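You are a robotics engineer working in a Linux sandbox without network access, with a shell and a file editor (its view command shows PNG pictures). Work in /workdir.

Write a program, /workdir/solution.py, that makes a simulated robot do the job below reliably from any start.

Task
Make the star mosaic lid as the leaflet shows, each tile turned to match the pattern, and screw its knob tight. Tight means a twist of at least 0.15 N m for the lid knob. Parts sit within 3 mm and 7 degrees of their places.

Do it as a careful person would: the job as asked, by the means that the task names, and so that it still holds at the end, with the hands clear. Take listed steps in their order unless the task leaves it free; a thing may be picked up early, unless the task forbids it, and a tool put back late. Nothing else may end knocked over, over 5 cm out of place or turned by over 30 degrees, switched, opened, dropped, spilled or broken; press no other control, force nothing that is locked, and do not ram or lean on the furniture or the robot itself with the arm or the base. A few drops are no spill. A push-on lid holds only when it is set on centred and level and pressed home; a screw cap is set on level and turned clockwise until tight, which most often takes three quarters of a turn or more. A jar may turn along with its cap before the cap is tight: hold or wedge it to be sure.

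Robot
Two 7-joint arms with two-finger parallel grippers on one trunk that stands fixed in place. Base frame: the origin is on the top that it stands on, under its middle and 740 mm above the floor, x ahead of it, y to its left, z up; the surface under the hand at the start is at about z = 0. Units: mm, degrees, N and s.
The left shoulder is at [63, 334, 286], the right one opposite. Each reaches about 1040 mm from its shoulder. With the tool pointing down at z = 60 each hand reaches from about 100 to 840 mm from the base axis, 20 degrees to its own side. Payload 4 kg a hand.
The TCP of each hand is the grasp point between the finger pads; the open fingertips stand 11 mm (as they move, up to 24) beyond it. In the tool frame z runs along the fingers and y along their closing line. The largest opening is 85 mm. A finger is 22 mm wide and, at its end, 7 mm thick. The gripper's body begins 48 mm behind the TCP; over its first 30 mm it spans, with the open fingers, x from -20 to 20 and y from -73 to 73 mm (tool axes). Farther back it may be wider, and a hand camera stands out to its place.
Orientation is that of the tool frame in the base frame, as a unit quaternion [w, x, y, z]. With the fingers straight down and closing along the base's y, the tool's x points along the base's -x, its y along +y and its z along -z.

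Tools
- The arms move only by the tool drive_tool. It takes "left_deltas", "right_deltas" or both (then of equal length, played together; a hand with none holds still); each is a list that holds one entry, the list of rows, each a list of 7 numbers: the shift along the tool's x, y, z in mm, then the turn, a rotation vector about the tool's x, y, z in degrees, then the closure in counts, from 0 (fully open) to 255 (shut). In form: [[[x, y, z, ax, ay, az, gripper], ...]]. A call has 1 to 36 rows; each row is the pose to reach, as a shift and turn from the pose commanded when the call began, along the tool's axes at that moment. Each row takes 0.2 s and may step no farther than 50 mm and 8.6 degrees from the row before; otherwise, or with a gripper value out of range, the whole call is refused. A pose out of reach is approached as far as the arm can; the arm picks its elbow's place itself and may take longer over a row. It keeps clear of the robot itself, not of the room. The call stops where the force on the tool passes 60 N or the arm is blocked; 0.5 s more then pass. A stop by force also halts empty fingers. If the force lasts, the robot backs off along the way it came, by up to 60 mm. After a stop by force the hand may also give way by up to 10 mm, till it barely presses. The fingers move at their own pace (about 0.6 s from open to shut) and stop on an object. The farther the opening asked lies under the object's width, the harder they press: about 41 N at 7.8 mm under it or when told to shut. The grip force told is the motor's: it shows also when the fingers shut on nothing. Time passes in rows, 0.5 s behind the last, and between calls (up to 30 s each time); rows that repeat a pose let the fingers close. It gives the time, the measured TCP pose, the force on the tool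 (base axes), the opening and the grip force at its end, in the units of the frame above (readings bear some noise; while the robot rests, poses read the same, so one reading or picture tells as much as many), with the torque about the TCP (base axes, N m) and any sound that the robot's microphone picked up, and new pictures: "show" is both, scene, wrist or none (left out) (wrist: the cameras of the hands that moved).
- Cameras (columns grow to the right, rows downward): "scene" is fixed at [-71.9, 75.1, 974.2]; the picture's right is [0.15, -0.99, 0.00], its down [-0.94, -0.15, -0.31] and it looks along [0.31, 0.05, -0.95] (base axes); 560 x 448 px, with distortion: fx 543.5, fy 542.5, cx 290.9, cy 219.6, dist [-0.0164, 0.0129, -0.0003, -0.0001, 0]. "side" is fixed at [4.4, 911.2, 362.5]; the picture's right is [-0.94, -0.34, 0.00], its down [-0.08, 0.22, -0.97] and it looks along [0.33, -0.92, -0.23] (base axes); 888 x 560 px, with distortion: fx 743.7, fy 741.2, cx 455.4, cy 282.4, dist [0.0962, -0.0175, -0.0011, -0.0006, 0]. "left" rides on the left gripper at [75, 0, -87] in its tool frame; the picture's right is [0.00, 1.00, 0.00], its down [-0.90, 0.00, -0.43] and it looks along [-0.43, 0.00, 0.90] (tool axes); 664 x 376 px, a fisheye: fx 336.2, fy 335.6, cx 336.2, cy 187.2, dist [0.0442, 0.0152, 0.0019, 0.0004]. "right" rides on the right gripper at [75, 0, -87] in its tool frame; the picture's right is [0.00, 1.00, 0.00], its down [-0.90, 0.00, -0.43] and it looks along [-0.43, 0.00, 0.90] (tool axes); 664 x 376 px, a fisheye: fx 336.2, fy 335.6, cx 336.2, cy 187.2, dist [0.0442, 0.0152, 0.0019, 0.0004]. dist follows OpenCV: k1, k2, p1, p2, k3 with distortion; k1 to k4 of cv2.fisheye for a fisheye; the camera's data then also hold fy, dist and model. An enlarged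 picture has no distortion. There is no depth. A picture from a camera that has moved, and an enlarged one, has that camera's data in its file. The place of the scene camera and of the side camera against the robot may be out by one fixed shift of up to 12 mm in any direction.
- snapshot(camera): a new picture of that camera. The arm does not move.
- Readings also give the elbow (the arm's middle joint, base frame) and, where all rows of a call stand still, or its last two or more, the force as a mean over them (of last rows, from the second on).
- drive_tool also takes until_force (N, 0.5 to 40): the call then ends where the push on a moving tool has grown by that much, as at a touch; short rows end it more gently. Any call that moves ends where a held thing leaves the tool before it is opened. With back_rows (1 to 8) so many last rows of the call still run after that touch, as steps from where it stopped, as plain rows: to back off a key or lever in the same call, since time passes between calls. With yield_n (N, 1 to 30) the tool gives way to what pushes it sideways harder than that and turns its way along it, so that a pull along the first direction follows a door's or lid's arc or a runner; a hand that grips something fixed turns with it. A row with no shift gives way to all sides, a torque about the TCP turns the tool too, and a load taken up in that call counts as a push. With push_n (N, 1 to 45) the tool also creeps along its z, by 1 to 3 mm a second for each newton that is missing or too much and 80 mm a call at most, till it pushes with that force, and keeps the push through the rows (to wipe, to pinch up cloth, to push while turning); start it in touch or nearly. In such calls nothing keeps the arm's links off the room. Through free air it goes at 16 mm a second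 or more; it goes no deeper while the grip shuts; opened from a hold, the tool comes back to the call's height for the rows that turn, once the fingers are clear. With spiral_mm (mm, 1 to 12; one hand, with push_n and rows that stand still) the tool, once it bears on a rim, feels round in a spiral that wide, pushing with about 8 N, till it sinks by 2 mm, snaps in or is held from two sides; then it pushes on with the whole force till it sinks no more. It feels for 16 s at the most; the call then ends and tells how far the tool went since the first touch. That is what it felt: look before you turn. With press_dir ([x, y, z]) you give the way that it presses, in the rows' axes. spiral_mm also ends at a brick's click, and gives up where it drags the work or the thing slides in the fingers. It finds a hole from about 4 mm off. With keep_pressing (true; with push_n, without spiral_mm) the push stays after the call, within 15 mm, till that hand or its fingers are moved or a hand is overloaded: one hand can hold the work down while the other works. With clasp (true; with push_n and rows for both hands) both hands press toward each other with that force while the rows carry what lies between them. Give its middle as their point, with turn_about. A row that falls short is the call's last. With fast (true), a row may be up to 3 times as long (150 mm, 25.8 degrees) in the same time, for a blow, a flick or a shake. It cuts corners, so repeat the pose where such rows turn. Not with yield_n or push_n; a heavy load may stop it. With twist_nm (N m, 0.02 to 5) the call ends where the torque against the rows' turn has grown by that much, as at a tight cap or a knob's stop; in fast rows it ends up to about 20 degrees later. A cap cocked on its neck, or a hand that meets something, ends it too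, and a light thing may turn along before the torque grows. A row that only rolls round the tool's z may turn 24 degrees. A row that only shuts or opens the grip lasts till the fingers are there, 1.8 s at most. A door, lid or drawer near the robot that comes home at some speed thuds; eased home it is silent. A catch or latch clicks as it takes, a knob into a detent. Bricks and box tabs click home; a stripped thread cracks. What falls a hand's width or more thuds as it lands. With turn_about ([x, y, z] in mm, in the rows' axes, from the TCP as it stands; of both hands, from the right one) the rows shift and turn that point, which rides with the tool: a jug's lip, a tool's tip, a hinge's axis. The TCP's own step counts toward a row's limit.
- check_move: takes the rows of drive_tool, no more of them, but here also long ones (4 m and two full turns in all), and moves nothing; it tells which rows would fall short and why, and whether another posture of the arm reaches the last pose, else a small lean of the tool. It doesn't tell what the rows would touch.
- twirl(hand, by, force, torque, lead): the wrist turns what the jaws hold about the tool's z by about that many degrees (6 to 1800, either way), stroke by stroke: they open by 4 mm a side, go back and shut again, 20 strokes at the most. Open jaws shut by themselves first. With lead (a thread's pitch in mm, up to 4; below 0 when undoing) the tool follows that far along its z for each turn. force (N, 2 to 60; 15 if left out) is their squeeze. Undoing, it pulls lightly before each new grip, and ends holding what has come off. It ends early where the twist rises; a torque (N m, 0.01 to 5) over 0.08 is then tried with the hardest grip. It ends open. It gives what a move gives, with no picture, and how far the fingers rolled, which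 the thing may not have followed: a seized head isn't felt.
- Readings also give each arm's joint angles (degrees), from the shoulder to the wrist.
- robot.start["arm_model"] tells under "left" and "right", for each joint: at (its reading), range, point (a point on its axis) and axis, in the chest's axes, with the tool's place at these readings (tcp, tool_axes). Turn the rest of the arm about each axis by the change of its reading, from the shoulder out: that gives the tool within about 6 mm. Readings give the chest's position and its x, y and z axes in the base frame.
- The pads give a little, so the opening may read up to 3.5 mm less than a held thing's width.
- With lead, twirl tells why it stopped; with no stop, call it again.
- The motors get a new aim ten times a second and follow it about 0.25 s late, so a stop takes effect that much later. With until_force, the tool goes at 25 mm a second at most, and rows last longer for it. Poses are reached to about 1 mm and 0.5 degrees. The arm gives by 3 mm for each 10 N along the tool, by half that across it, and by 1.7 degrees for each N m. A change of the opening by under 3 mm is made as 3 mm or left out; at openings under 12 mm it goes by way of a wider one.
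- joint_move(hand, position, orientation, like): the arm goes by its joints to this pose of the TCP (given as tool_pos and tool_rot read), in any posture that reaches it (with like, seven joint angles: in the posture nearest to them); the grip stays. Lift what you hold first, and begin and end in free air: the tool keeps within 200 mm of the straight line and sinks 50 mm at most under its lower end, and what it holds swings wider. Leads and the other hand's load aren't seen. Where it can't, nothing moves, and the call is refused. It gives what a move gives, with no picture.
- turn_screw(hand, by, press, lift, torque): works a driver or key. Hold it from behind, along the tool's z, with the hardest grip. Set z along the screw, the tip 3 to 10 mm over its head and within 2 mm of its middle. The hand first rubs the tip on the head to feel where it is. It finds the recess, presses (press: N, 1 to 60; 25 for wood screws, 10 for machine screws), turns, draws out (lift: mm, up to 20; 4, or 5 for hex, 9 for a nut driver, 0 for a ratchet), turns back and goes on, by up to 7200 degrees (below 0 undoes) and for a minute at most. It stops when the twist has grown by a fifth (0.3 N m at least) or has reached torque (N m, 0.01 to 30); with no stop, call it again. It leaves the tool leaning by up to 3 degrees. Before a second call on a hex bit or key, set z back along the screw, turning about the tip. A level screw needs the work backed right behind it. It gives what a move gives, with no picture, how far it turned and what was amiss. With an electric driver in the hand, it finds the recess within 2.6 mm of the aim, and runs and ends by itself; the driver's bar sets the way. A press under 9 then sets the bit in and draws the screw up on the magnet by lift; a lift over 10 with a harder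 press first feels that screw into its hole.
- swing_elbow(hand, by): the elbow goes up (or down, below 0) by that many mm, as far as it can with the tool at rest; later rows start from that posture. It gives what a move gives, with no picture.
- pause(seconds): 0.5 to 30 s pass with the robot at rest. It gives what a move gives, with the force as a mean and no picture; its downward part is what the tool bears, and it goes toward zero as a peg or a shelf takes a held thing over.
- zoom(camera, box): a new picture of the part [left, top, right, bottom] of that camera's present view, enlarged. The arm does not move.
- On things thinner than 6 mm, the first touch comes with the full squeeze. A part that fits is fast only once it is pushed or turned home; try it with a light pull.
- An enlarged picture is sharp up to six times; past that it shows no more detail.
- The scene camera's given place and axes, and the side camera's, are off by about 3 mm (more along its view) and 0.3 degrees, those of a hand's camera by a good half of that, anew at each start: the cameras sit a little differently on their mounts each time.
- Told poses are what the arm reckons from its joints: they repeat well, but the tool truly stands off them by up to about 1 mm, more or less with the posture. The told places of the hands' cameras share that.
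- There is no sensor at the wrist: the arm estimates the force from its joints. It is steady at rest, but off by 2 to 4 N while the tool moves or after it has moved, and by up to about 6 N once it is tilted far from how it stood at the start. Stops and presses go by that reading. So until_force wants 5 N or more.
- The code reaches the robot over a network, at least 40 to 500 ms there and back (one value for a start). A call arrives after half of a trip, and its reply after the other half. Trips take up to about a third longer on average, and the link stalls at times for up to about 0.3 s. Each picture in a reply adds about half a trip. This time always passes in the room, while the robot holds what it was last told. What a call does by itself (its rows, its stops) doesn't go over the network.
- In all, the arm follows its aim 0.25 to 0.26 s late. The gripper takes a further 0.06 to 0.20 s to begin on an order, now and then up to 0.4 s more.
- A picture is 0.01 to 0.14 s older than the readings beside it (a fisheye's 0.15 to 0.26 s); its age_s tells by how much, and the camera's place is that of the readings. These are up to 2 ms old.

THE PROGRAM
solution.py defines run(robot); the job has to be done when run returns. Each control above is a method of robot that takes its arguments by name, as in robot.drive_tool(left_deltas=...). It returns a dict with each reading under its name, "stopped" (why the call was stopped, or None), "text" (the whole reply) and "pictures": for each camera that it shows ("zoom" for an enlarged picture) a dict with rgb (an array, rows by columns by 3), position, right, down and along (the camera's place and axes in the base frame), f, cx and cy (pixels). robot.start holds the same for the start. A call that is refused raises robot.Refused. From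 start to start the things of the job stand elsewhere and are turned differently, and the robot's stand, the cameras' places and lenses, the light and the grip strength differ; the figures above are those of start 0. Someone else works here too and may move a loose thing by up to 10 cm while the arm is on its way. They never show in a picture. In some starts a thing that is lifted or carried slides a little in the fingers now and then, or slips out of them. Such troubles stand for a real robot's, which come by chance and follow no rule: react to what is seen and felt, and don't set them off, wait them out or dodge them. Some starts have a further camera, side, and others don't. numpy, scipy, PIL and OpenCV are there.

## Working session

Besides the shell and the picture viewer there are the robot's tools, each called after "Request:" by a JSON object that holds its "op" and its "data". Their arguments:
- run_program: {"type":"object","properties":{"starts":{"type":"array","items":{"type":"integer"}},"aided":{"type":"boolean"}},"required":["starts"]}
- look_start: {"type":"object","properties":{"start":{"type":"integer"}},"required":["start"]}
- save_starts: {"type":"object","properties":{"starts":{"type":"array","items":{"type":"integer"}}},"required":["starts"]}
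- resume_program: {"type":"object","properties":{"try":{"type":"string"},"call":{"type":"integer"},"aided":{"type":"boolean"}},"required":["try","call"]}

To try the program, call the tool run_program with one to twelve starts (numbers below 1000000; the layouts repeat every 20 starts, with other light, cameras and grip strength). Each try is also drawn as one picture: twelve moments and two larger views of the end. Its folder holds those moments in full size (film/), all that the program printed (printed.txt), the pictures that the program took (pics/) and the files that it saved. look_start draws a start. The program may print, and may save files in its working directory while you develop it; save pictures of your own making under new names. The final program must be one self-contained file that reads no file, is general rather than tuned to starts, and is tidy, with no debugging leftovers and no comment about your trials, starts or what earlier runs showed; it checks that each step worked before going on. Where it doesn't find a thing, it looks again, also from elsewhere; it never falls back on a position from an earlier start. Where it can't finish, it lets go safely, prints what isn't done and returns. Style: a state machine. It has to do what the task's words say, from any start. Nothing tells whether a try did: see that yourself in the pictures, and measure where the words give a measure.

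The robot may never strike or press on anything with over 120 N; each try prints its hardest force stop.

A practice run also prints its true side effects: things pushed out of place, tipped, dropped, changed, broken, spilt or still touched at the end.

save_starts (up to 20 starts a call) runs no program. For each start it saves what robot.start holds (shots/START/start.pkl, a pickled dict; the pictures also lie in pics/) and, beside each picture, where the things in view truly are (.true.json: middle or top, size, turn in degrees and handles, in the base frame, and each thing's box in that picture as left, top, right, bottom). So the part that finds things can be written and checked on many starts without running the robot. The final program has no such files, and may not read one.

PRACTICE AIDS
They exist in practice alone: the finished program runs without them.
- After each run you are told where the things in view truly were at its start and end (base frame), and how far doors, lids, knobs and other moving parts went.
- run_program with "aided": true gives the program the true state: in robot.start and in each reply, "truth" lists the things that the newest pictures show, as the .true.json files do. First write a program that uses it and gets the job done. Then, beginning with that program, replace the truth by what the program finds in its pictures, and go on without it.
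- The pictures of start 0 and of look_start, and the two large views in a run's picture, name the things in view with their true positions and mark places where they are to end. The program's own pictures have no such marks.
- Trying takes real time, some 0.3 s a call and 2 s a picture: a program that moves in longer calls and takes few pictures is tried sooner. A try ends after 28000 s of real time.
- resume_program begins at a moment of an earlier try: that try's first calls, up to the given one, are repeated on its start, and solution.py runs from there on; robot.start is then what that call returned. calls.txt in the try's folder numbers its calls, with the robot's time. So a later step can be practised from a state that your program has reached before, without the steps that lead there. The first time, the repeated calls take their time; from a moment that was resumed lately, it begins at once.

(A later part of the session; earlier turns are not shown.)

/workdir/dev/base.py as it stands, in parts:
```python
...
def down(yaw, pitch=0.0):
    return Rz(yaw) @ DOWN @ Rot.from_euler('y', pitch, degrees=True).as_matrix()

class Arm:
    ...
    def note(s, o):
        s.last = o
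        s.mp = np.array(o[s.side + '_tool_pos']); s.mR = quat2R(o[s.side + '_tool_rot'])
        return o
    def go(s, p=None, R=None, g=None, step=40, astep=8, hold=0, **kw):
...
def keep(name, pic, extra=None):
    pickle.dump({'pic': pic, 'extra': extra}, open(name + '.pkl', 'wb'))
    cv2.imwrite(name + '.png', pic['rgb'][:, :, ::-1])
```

View /workdir/pics/parts0.png

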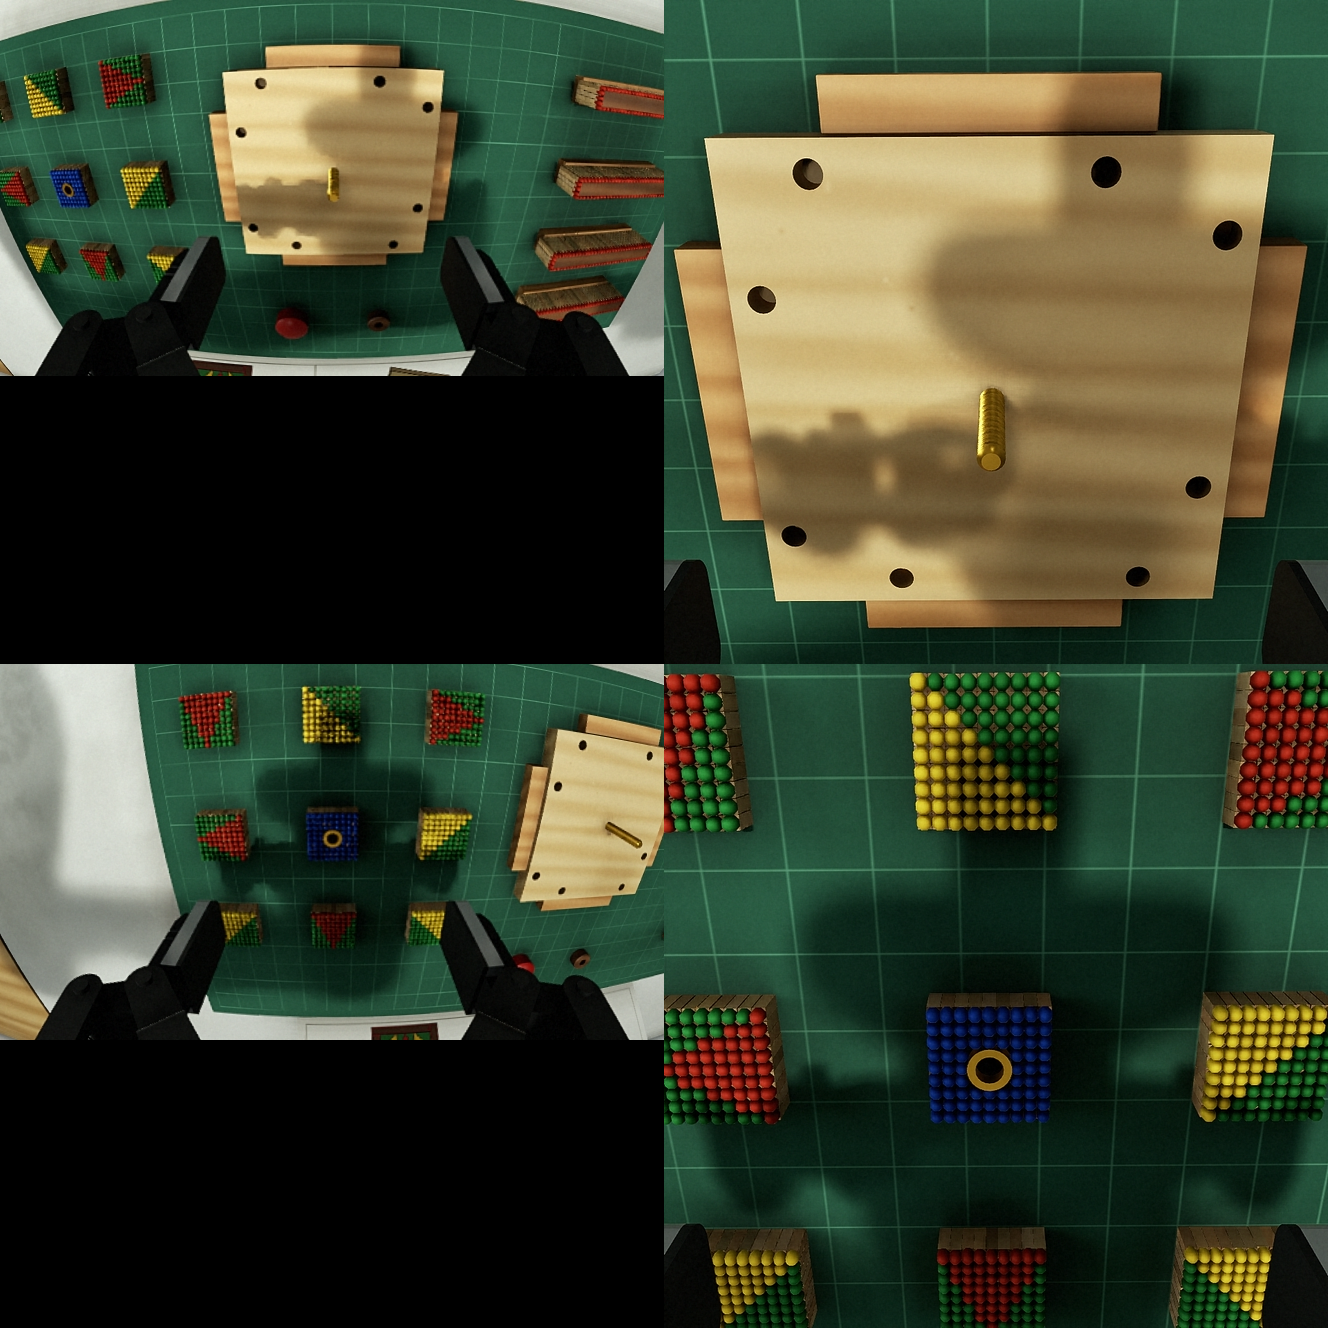

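View /workdir/pics/parts1.png

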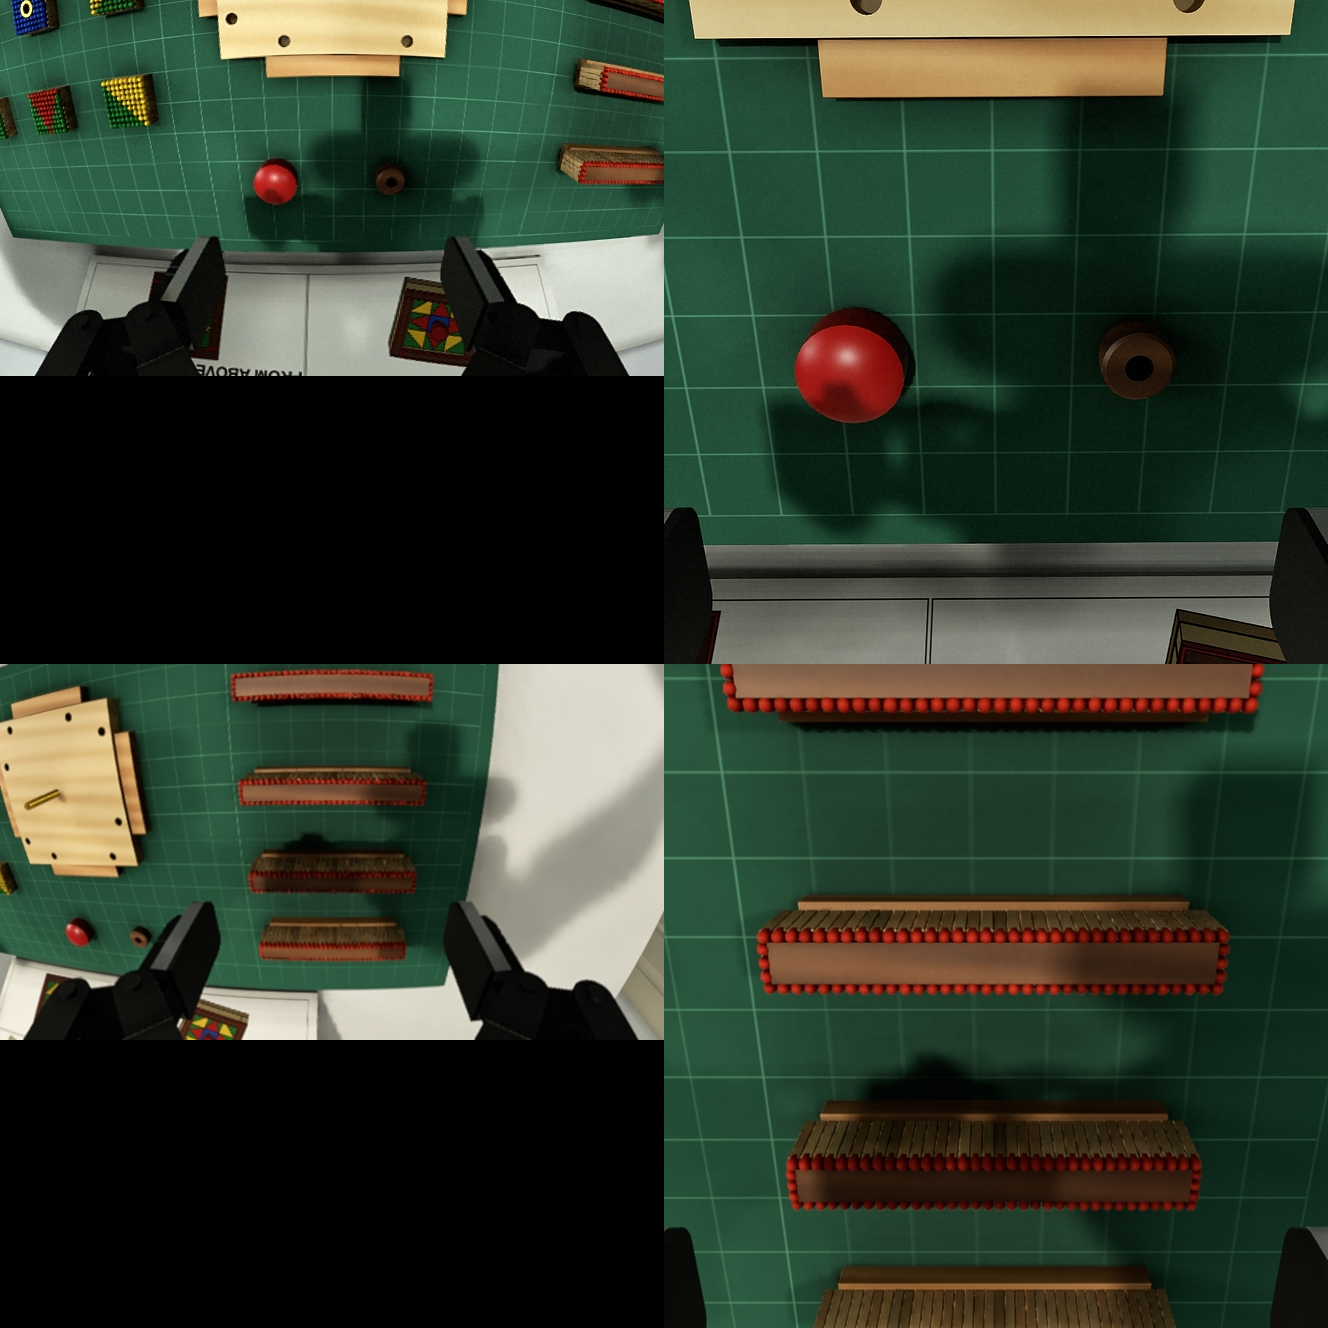

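View /workdir/runs/002_start3/film.png

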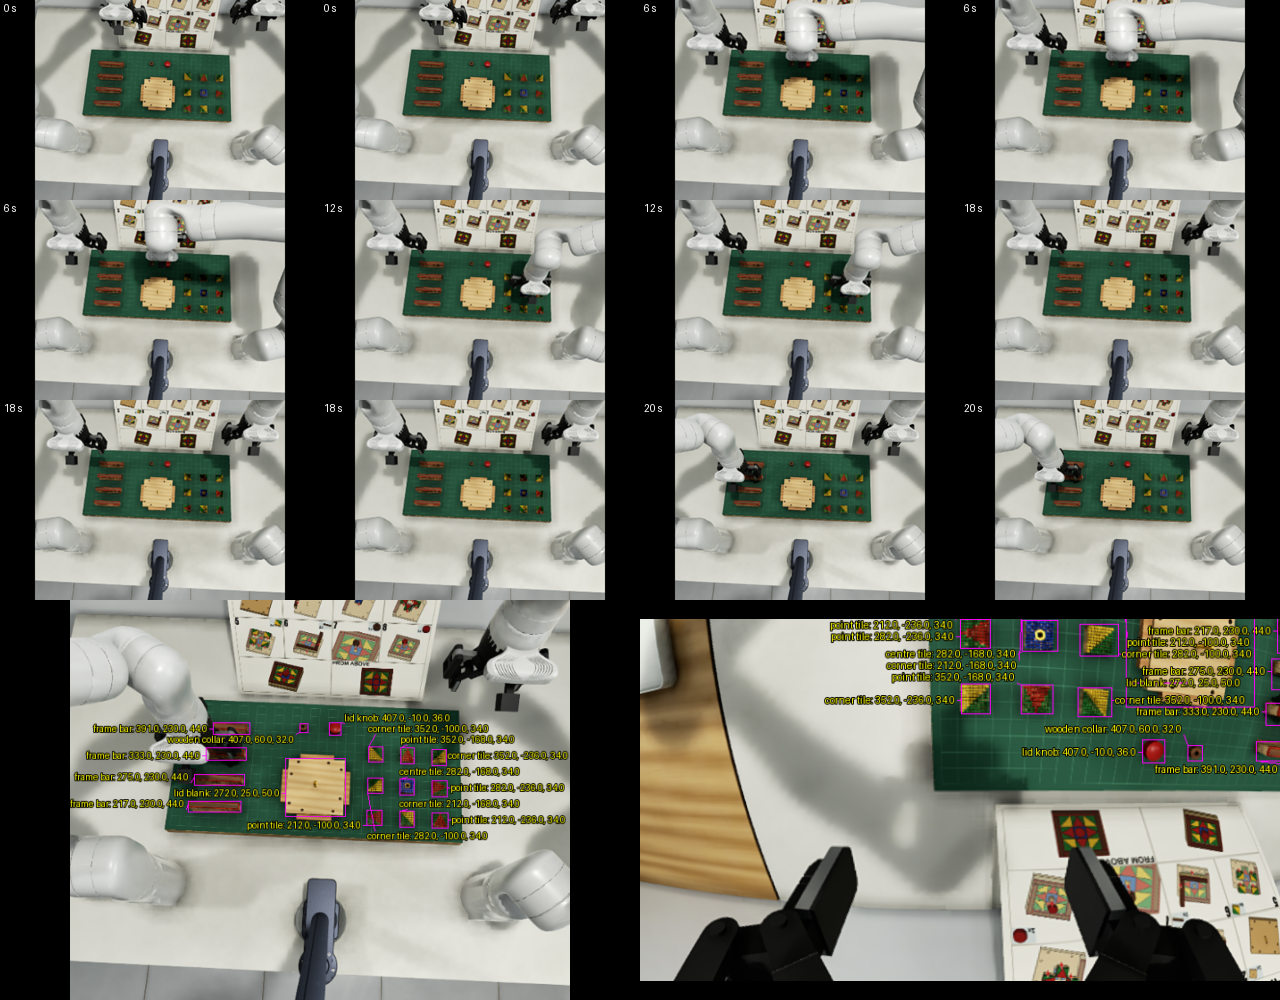

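```bash
cd /workdir; cat > dev/ex2.py <<'E'
def proj(p, X):
    d = np.array(X, float) - p['position']
    c = np.array([d @ p['right'], d @ p['down'], d @ p['along']])
    return np.array([p['cx'] + p['f'] * c[0] / c[2], p['cy'] + p['f'] * c[1] / c[2]])
def zs(robot, cam, X, half, name):
    u = proj(robot.start['pictures'][cam], X)
    z = robot.zoom(camera=cam, box=[int(u[0]-half), int(u[1]-half*0.63), int(u[0]+half), int(u[1]+half*0.63)])
    keep(name, z['pictures']['zoom'])
def short(o, s):
    return (o['clock'], o[s+'_tool_pos'], o[s+'_tool_rot'], o[s+'_wrist_force'], o[s+'_gripper_width'], o[s+'_finger_force'], o['stopped'])
def run(robot):
    L, R = Arm(robot, 'left'), Arm(robot, 'right')
    L.go([330, 300, 300])
    zs(robot, 'side', [272, 25, 45], 75, 's_blank')
    zs(robot, 'side', [275, 230, 45], 75, 's_bars')
    R.go([400, -120, 150])
    for g in [0, 40, 80, 120, 140, 160, 180, 200, 220, 255]:
        R.go([412, -120, 62], g=g, hold=4)
        o = R.go([412, -120, 30], step=2, until_force=6)
        print('touch', g, short(o, 'right'))
        o = R.note(robot.pause(seconds=0.5)); print('   ', short(o, 'right'))
        R.go([412, -120, 62])
    print(o['text'])
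    o = R.go([272, 25, 110], g=0, hold=3); print(short(o, 'right'))
    for d in [0.1]*5 + [-0.1]*5 + [0.3]*3 + [-0.3]*3 + [1, 1, -1, -1]:
        o = R.go(R.p + [d, d, 0]); print(R.p, short(o, 'right'))
    o = R.note(robot.pause(seconds=2)); print('   ', short(o, 'right'))
    R.go([380, -250, 300])
    L.go([275, 230, 150], down(-90), g=130)
    o = L.go([275, 230, 70], step=15); print(short(o, 'left'))
    o = L.go(g=255, hold=3); print(short(o, 'left'))
    o = L.go([275, 230, 130], step=5, show='wrist'); print(short(o, 'left')); print(o['truth'][:4]); keep('held_bar', o['pictures']['left'])
    z = robot.zoom(camera='left', box=[200, 110, 466, 376]); keep('zheld_bar', z['pictures']['zoom'])
    zs(robot, 'side', [275, 230, 70], 100, 's_rack')
    o = L.go([275, 330, 200], down(0))
    zs(robot, 'side', [275, 330, 175], 75, 's_bar')
    print(o['truth'][:4])
E
cat dev/base.py dev/ex2.py > solution.py
```

```text
(no output)
```

Request:
{"op": "run_program", "data": {"starts": [3], "aided": true}}

```text
start 3: the program ran to its end; ended at 111 s after 75 calls; force stops 0; side effects: star bar1 is still touched; picture: runs/003_start3/film.png
truly, at the start (base frame, mm): frame bar middle [217.0, 230.0, 44.0], turned -90.0 degrees; frame bar middle [275.0, 230.0, 44.0], turned -90.0 degrees; frame bar middle [333.0, 230.0, 44.0], turned -90.0 degrees; frame bar middle [391.0, 230.0, 44.0], turned -90.0 degrees; centre tile middle [282.0, -168.0, 34.0], turned -90.0 degrees; point tile middle [212.0, -100.0, 34.0], turned 0.0 degrees; point tile middle [212.0, -236.0, 34.0], turned -90.0 degrees; point tile middle [282.0, -236.0, 34.0], turned -180.0 degrees; point tile middle [352.0, -168.0, 34.0], turned -90.0 degrees; corner tile middle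 [212.0, -168.0, 34.0], turned 90.0 degrees; corner tile middle [282.0, -100.0, 34.0], turned 0.0 degrees; corner tile middle [352.0, -100.0, 34.0], turned -90.0 degrees; corner tile middle [352.0, -236.0, 34.0], turned 0.0 degrees; wooden collar middle [407.0, 60.0, 32.0], turned -90.0 degrees; lid knob middle [407.0, -10.0, 36.0], turned -90.0 degrees; mosaic lid leaflet middle [592.0, 4.0, 133.0], turned -90.0 degrees
truly, at the end (base frame, mm): frame bar middle [217.0, 230.0, 44.0], turned -90.0 degrees; frame bar middle [274.0, 330.0, 174.0], turned 0.0 degrees; frame bar middle [333.0, 230.0, 44.0], turned -90.0 degrees; frame bar middle [391.0, 230.0, 44.0], turned -90.0 degrees; centre tile middle [282.0, -168.0, 34.0], turned -90.0 degrees; point tile middle [212.0, -100.0, 34.0], turned 0.0 degrees; point tile middle [212.0, -236.0, 34.0], turned -90.0 degrees; point tile middle [282.0, -236.0, 34.0], turned -180.0 degrees; point tile middle [352.0, -168.0, 34.0], turned -90.0 degrees; corner tile middle [212.0, -168.0, 34.0], turned 90.0 degrees; corner tile middle [282.0, -100.0, 34.0], turned 0.0 degrees; corner tile middle [352.0, -100.0, 34.0], turned -90.0 degrees; corner tile middle [352.0, -236.0, 34.0], turned 0.0 degrees; wooden collar middle [407.0, 60.0, 32.0], turned -90.0 degrees; lid knob middle [407.0, -10.0, 36.0], turned -90.0 degrees; lid blank middle [272.0, 25.0, 50.0], turned -90.0 degrees
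[272.6  25.6 110. ] (81.1, [271.7, 25.2, 110.2], [0.001, -0.003, 1.0, 0.001], [-0.4, -1.4, 0.4], 85.1, 0.0, None)
[272.9  25.9 110. ] (81.9, [272.6, 26.2, 110.2], [0.001, -0.003, 1.0, 0.0], [-0.4, -1.3, 0.1], 85.1, 0.0, None)
[272.6  25.6 110. ] (82.7, [272.7, 26.2, 110.2], [0.001, -0.003, 1.0, 0.001], [-0.3, -1.1, -0.1], 85.1, 0.1, None)
[272.3  25.3 110. ] (83.5, [271.7, 25.1, 110.1], [0.002, -0.003, 1.0, 0.001], [-0.1, -1.0, -0.3], 85.1, 0.0, None)
[272.  25. 110.] (84.3, [271.6, 25.1, 110.0], [0.001, -0.003, 1.0, 0.001], [0.0, -0.9, -0.1], 85.1, 0.1, None)
[273.  26. 110.] (85.1, [272.5, 26.3, 109.9], [0.001, -0.003, 1.0, 0.0], [-0.4, -1.1, -0.2], 85.1, 0.0, None)
[274.  27. 110.] (85.9, [273.5, 27.3, 109.9], [0.001, -0.003, 1.0, 0.0], [-0.4, -1.5, 0.3], 85.1, 0.1, None)
[273.  26. 110.] (86.7, [272.6, 26.3, 109.9], [0.002, -0.003, 1.0, 0.001], [-0.6, -1.4, 0.8], 85.1, 0.0, None)
[272.  25. 110.] (87.5, [271.7, 25.2, 109.9], [0.002, -0.003, 1.0, 0.001], [-0.1, -1.1, 0.7], 85.1, 0.2, None)
    (90.1, [271.7, 25.1, 109.9], [0.001, -0.003, 1.0, 0.001], [0.1, -1.2, 0.7], 85.1, 0.1, None)
(102.2, [274.5, 229.3, 70.4], [-0.002, 0.707, 0.707, -0.002], [-1.2, 0.9, 0.6], 41.7, 0.0, None)
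(104.0, [274.5, 229.5, 70.6], [-0.001, 0.707, 0.707, -0.001], [-1.4, 0.7, 1.1], 14.0, 41.8, None)
(107.0, [275.1, 229.6, 130.2], [-0.001, 0.707, 0.708, -0.001], [-1.9, 0.2, 0.1], 14.0, 41.1, None)
[{'name': 'frame bar', 'centre': [217.0, 230.0, 44.0], 'size': [105.0, 14.0, 32.0], 'yaw': -90.0, 'tilt': 0, 'foot_top_z': [28.0, 60.0]}, {'name': 'frame bar', 'centre': [275.0, 230.0, 104.0], 'size': [105.0, 14.0, 32.0], 'yaw': -90.0, 'tilt': 0, 'foot_top_z': [88.0, 120.0]}, {'name': 'frame bar', 'centre': [333.0, 230.0, 44.0], 'size': [105.0, 14.0, 32.0], 'yaw': -90.0, 'tilt': 0, 'foot_top_z': [28.0, 60.0]}, {'name': 'frame bar', 'centre': [391.0, 230.0, 44.0], 'size': [105.0, 14.0, 32.0], 'yaw': -90.0, 'tilt': 0, 'foot_top_z': [28.0, 60.0]}]
[{'name': 'frame bar', 'centre': [217.0, 230.0, 44.0], 'size': [105.0, 14.0, 32.0], 'yaw': -90.0, 'tilt': 0, 'foot_top_z': [28.0, 60.0]}, {'name': 'frame bar', 'centre': [274.0, 330.0, 174.0], 'size': [105.0, 14.0, 32.0], 'yaw': 0.0, 'tilt': 0, 'foot_top_z': [158.0, 190.0]}, {'name': 'frame bar', 'centre': [333.0, 230.0, 44.0], 'size': [105.0, 14.0, 32.0], 'yaw': -90.0, 'tilt': 0, 'foot_top_z': [28.0, 60.0]}, {'name': 'frame bar', 'centre': [391.0, 230.0, 44.0], 'size': [105.0, 14.0, 32.0], 'yaw': -90.0, 'tilt': 0, 'foot_top_z': [28.0, 60.0]}]
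```

```bash
cd /workdir/runs/003_start3; head -58 printed.txt | cut -c1-200; python3 -c "
import cv2,numpy as np
ims=[cv2.imread(f'{i}.png') for i in ['s_blank','s_bars','s_rack','s_bar','held_bar','zheld_bar']]
print([i.shape for i in ims])
ims=[cv2.copyMakeBorder(i,0,664-i.shape[0],0,888-i.shape[1],0) for i in ims]
cv2.imwrite('/workdir/pics/parts0.png',np.vstack([np.hstack(ims[2*r:2*r+2]) for r in range(3)]))
"
```

```text
touch 0 (10.3, [412.8, -120.6, 37.7], [0.001, -0.002, 1.0, -0.001], [0.4, -0.7, 2.2], 85.1, 0.6, "stopped in row 15 (right hand): the force on the tool changed by as much as was asked; the commanded p
    (11.4, [412.9, -120.6, 37.7], [0.001, -0.002, 1.0, -0.002], [0.4, -1.0, 1.7], 85.1, 0.5, None)
touch 40 (17.2, [412.5, -119.9, 42.5], [0.001, -0.002, 1.0, -0.001], [1.0, -0.6, 2.2], 72.5, 0.1, "stopped in row 12 (right hand): the force on the tool changed by as much as was asked; the commanded 
    (18.3, [411.5, -120.0, 42.3], [0.001, -0.002, 1.0, -0.001], [1.0, -0.6, 1.1], 72.5, 0.3, None)
touch 80 (24.6, [411.0, -119.2, 46.1], [0.001, -0.002, 1.0, -0.001], [0.6, -0.3, 1.2], 58.5, 0.2, "stopped in row 11 (right hand): the force on the tool changed by as much as was asked; the commanded 
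    (25.7, [411.1, -119.3, 46.1], [0.001, -0.002, 1.0, -0.001], [0.5, -0.8, 0.5], 58.5, 0.5, None)
touch 120 (31.0, [411.9, -119.8, 48.6], [0.001, -0.001, 1.0, -0.001], [-0.3, -0.6, 1.9], 45.1, 0.4, "stopped in row 10 (right hand): the force on the tool changed by as much as was asked; the commande
    (32.2, [412.1, -119.9, 48.6], [0.001, -0.002, 1.0, -0.001], [-0.2, -0.6, 1.5], 45.1, 0.0, None)
touch 140 (37.1, [412.0, -119.9, 49.6], [0.001, -0.002, 1.0, -0.001], [0.7, -1.1, 1.7], 38.4, 0.1, "stopped in row 8 (right hand): the force on the tool changed by as much as was asked; the commanded 
    (38.2, [412.0, -120.0, 49.7], [0.001, -0.001, 1.0, -0.001], [0.4, -1.1, 1.4], 38.4, 0.0, None)
touch 160 (43.1, [412.3, -120.9, 50.3], [0.001, -0.001, 1.0, -0.001], [0.1, -1.6, 1.8], 32.5, 0.5, "stopped in row 8 (right hand): the force on the tool changed by as much as was asked; the commanded 
    (44.2, [412.4, -120.9, 50.3], [0.001, -0.001, 1.0, -0.001], [0.2, -1.3, 1.3], 32.5, 0.0, None)
touch 180 (49.2, [412.3, -119.5, 50.8], [0.001, -0.001, 1.0, -0.001], [0.0, -0.7, 1.2], 25.2, 0.1, "stopped in row 9 (right hand): the force on the tool changed by as much as was asked; the commanded 
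    (50.3, [412.4, -119.5, 50.8], [0.001, -0.001, 1.0, -0.001], [0.1, -0.8, 0.6], 25.2, 0.0, None)
touch 200 (55.0, [412.0, -120.4, 50.9], [0.001, -0.001, 1.0, -0.001], [-0.8, -1.4, 0.5], 18.5, 0.4, "stopped in row 8 (right hand): the force on the tool changed by as much as was asked; the commanded
    (56.1, [412.1, -120.3, 51.0], [0.001, -0.001, 1.0, -0.001], [-0.5, -1.1, 0.0], 18.5, 0.1, None)
touch 220 (61.0, [412.1, -120.0, 51.2], [0.001, 0.0, 1.0, -0.001], [-0.3, -0.9, 1.4], 11.2, 0.1, "stopped in row 8 (right hand): the force on the tool changed by as much as was asked; the commanded po
    (62.1, [411.2, -120.0, 51.2], [0.001, 0.0, 1.0, -0.001], [-0.1, -1.1, 1.0], 11.2, 0.1, None)
touch 255 (67.1, [411.7, -120.3, 50.9], [0.001, 0.0, 1.0, -0.001], [-0.4, -1.3, 1.1], 0.0, 31.0, "stopped in row 8 (right hand): the force on the tool changed by as much as was asked; the commanded po
    (68.2, [411.8, -120.2, 50.9], [0.001, 0.0, 1.0, -0.001], [-0.2, -0.9, 0.8], 0.0, 30.9, None)
clock: 68.2
left_tool_pos: [330.0, 299.6, 300.3]
left_tool_rot: [0.0, -0.001, 1.0, 0.0]
left_wrist_force: [-1.4, -0.2, 1.1]
left_mean force: [-1.36, -0.19, 1.02]
left_moment: [0.16, -0.11, -0.04]
left_gripper_width: 85.1
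left_finger_force: 0.1
left_joint angles: [-16.7, -3.4, -21.2, 110.9, -1.3, 72.3, 175.9]
left_elbow: [31.9, 328.3, 706.1]
right_tool_pos: [411.8, -120.2, 50.9]
right_tool_rot: [0.001, 0.0, 1.0, -0.001]
right_wrist_force: [-0.2, -0.9, 0.8]
right_mean force: [-0.09, -1.22, 1.01]
right_moment: [0.42, -0.21, -0.03]
right_gripper_width: 0.0
right_finger_force: 30.9
right_joint angles: [-4.8, 51.0, -56.3, 111.5, 56.7, 50.9, 97.6]
right_elbow: [382.1, -364.9, 555.1]
chest position: [0.1, 0.0, 285.9]
chest axes: [[1.0, 0.0, 0.0], [0.0, 1.0, 0.0], [0.0, 0.0, 1.0]]
(71.4, [272.0, 24.9, 110.3], [0.001, -0.003, 1.0, 0.001], [0.2, -1.4, 0.4], 85.1, 0.0, None)
[272.1  25.1 110. ] (72.2, [272.0, 24.9, 110.3], [0.001, -0.003, 1.0, 0.001], [0.1, -1.4, 0.3], 85.1, 0.0, None)
[272.2  25.2 110. ] (73.1, [272.0, 24.9, 110.3], [0.001, -0.003, 1.0, 0.001], [0.0, -1.2, 0.3], 85.1, 0.0, None)
[272.3  25.3 110. ] (73.9, [272.0, 24.9, 110.3], [0.001, -0.003, 1.0, 0.001], [-0.1, -1.2, 0.3], 85.1, 0.1, None)
[272.4  25.4 110. ] (74.7, [271.7, 25.8, 110.1], [0.001, -0.003, 1.0, 0.0], [0.0, -1.4, 0.0], 85.1, 0.1, None)
[272.5  25.5 110. ] (75.5, [271.7, 25.8, 110.1], [0.001, -0.003, 1.0, 0.001], [-0.3, -1.3, 0.2], 85.1, 0.0, None)
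[272.4  25.4 110. ] (76.3, [271.7, 25.8, 110.2], [0.001, -0.003, 1.0, 0.001], [-0.1, -1.4, 0.1], 85.1, 0.1, None)
[272.3  25.3 110. ] (77.1, [271.7, 25.8, 110.2], [0.001, -0.003, 1.0, 0.001], [-0.1, -1.5, 0.3], 85.1, 0.1, None)
[272.2  25.2 110. ] (77.9, [271.7, 25.8, 110.2], [0.001, -0.003, 1.0, 0.001], [-0.1, -1.2, 0.2], 85.1, 0.1, None)
[272.1  25.1 110. ] (78.7, [271.8, 24.8, 110.2], [0.001, -0.003, 1.0, 0.0], [-0.5, -1.9, 0.0], 85.1, 0.0, None)
[272.  25. 110.] (79.5, [271.7, 25.2, 110.2], [0.001, -0.003, 1.0, 0.001], [-0.3, -1.1, 0.1], 85.1, 0.0, None)
[272.3  25.3 110. ] (80.3, [271.7, 25.2, 110.2], [0.001, -0.003, 1.0, 0.001], [-0.3, -1.1, 0.1], 85.1, 0.1, None)
[272.6  25.6 110. ] (81.1, [271.7, 25.2, 110.2], [0.001, -0.003, 1.0, 0.001], [-0.4, -1.4, 0.4], 85.1, 0.0, None)
[272.9  25.9 110. ] (81.9, [272.6, 26.2, 110.2], [0.001, -0.003, 1.0, 0.0], [-0.4, -1.3, 0.1], 85.1, 0.0, None)
[272.6  25.6 110. ] (82.7, [272.7, 26.2, 110.2], [0.001, -0.003, 1.0, 0.001], [-0.3, -1.1, -0.1], 85.1, 0.1, None)
[272.3  25.3 110. ] (83.5, [271.7, 25.1, 110.1], [0.002, -0.003, 1.0, 0.001], [-0.1, -1.0, -0.3], 85.1, 0.0, None)
[272.  25. 110.] (84.3, [271.6, 25.1, 110.0], [0.001, -0.003, 1.0, 0.001], [0.0, -0.9, -0.1], 85.1, 0.1, None)
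[(562, 888, 3), (562, 888, 3), (562, 888, 3), (562, 888, 3), (376, 664, 3), (664, 664, 3)]
```

View /workdir/pics/parts0.png

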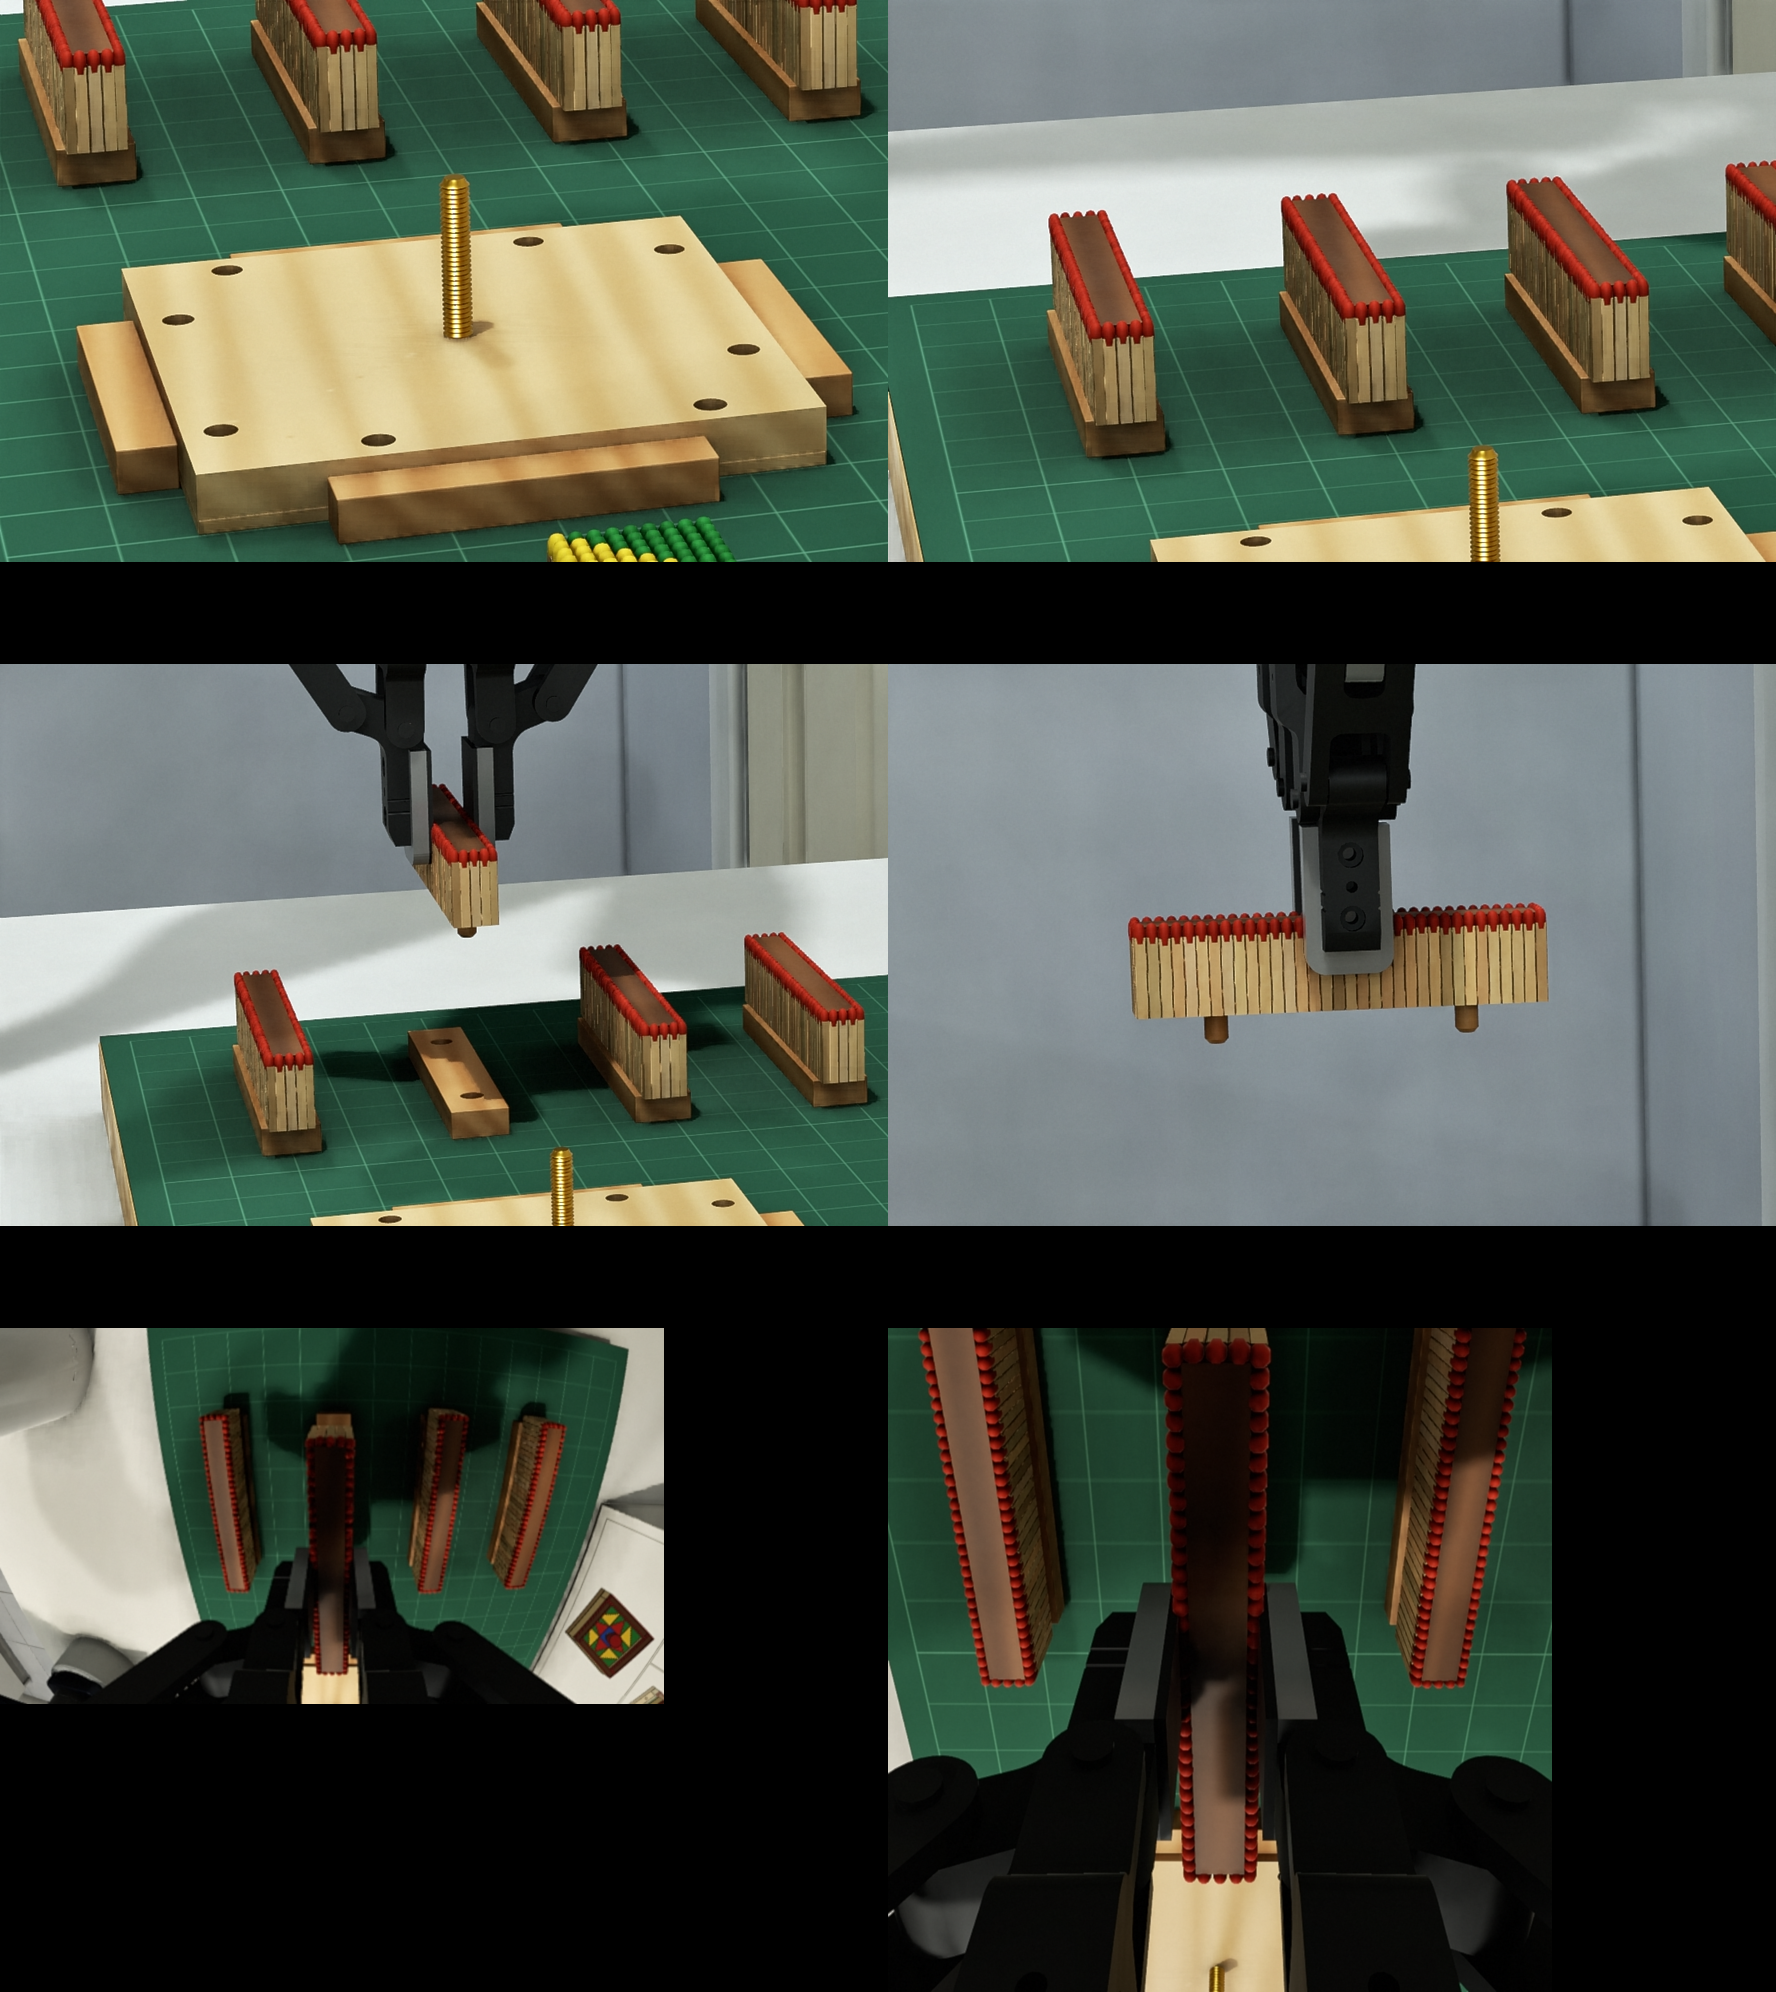

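```bash
cd /workdir; cat > dev/geo.py <<'E'
import pickle, numpy as np, cv2
def load(f): return pickle.load(open(f,'rb'))['pic']
def ray(p,u):
    u=np.atleast_2d(u).astype(float)
    return ((u[:,0:1]-p['cx'])/p['f'])*p['right']+((u[:,1:2]-p['cy'])/p['f'])*p['down']+p['along']
def onz(p,u,z):
    d=ray(p,u); return p['position']+d*((z-p['position'][2])/d[:,2:3])
def proj(p,X):
    d=np.atleast_2d(X)-p['position']; z=d@p['along']
    return np.c_[p['cx']+p['f']*(d@p['right'])/z,p['cy']+p['f']*(d@p['down'])/z]
E
python3 - <<'E'
import sys; sys.path.insert(0,'dev')
from geo import *
np.set_printoptions(precision=2,suppress=True)
p=load('runs/002_start3/zblank.pkl'); print({k:v for k,v in p.items() if k!='rgb'})
g=cv2.cvtColor(p['rgb'],cv2.COLOR_RGB2GRAY)
c=np.array([[705-664,137],[1273-664,135],[1213-664,599],[776-664,600]],np.float32)
c=cv2.cornerSubPix(g,c.reshape(-1,1,2),(4,4),(-1,-1),(3,30,0.01)).reshape(-1,2); print(c)
for z in [37,38,39]:
    X=onz(p,c,z); print(z,X[:,:2].ravel(),[np.linalg.norm(X[i]-X[(i+1)%4]).round(2) for i in range(4)], X.mean(0))
h=np.array([[807,174],[1106,172],[1227,235],[1198,487],[1138,576],[901,578],[794,536],[762,300]])-[664,0]
X=onz(p,c,38); print(onz(p,h,38)-X.mean(0))
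print(onz(p,[[792-664,174],[823-664,174]],38))
p=load('runs/003_start3/s_blank.pkl')
print(proj(p,[[212,-35,27],[212,-35,37],[212,-35,38],[332,-35,27],[332,-35,38],[272,25,38],[272,25,72],[269,25,60],[275,25,60]]))
p=load('runs/003_start3/s_bar.pkl')
for u in [[1130-888,930-664],[1547-888,916-664],[1134-888,1019-664],[1548-888,1000-664],[1204-888,1025-664],[1229-888,1025-664],[1455-888,1015-664],[1479-888,1015-664],[1216-888,1043-664],[1209-888,1043-664],[1223-888,1043-664],[1216-888,1037-664],[1135-888,918-664],[1350-888,975-664]]:
    d=ray(p,u)[0]; s=np.sign(p['position'][1]-330); print(u,[p['position']+d*((y-p['position'][1])/d[1]) for y in (330+7*s,330)])
E
```

```text
{'position': array([197.7,  25.1, 217.5]), 'right': array([ 0.,  1., -0.]), 'down': array([ 0.9 , -0.  ,  0.43]), 'along': array([ 0.43, -0.  , -0.9 ]), 'f': 808.1, 'cx': 335.3, 'cy': 435.3, 'age_s': 0.195}
[[ 39.68 137.79]
 [609.82 134.36]
 [547.91 598.1 ]
 [111.45 600.66]]
37 [214.94 -37.27 214.63  82.69 334.47  83.   334.99 -36.95] [np.float64(119.96), np.float64(119.84), np.float64(119.95), np.float64(120.05)] [274.75  22.87  37.  ]
38 [214.84 -36.92 214.53  82.38 333.71  82.68 334.23 -36.61] [np.float64(119.3), np.float64(119.18), np.float64(119.29), np.float64(119.38)] [274.33  22.88  38.  ]
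39 [214.75 -36.58 214.44  82.06 332.95  82.36 333.47 -36.26] [np.float64(118.63), np.float64(118.51), np.float64(118.63), np.float64(118.72)] [273.9   22.89  39.  ]
[[-52.14 -38.94   0.  ]
 [-52.35  24.83   0.  ]
 [-38.96  52.2    0.  ]
 [ 24.61  52.4    0.  ]
 [ 52.01  39.1    0.  ]
 [ 52.48 -24.72   0.  ]
 [ 39.03 -52.05   0.  ]
 [-24.57 -52.14   0.  ]]
[[222.18 -19.26  38.  ]
 [222.2  -12.64  38.  ]]
[[182.01 511.99]
 [179.93 460.65]
 [179.73 455.5 ]
 [814.17 441.93]
 [813.79 387.53]
 [444.54 315.69]
 [440.26 152.59]
 [426.79 211.86]
 [456.73 209.08]]
[242, 266] [array([224.27, 323.  , 182.23]), array([224.87, 330.  , 181.27])]
[659, 252] [array([329.53, 323.  , 181.57]), array([330.79, 330.  , 180.6 ])]
[246, 355] [array([224.24, 323.  , 159.75]), array([224.85, 330.  , 158.64])]
[660, 336] [array([329.23, 323.  , 159.81]), array([330.49, 330.  , 158.7 ])]
[316, 361] [array([241.51, 323.  , 157.42]), array([242.23, 330.  , 156.29])]
[341, 361] [array([247.75, 323.  , 157.12]), array([248.5, 330. , 156. ])]
[567, 351] [array([305.08, 323.  , 157.02]), array([306.19, 330.  , 155.9 ])]
[591, 351] [array([311.26, 323.  , 156.73]), array([312.41, 330.  , 155.61])]
[328, 379] [array([244.31, 323.  , 152.69]), array([245.04, 330.  , 151.53])]
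[321, 379] [array([242.57, 323.  , 152.77]), array([243.29, 330.  , 151.62])]
[335, 379] [array([246.06, 323.  , 152.6 ]), array([246.8 , 330.  , 151.45])]
[328, 373] [array([244.38, 323.  , 154.22]), array([245.11, 330.  , 153.07])]
[247, 254] [array([225.63, 323.  , 185.2 ]), array([226.24, 330.  , 184.25])]
[462, 311] [array([278.64, 323.  , 168.52]), array([279.58, 330.  , 167.46])]
```

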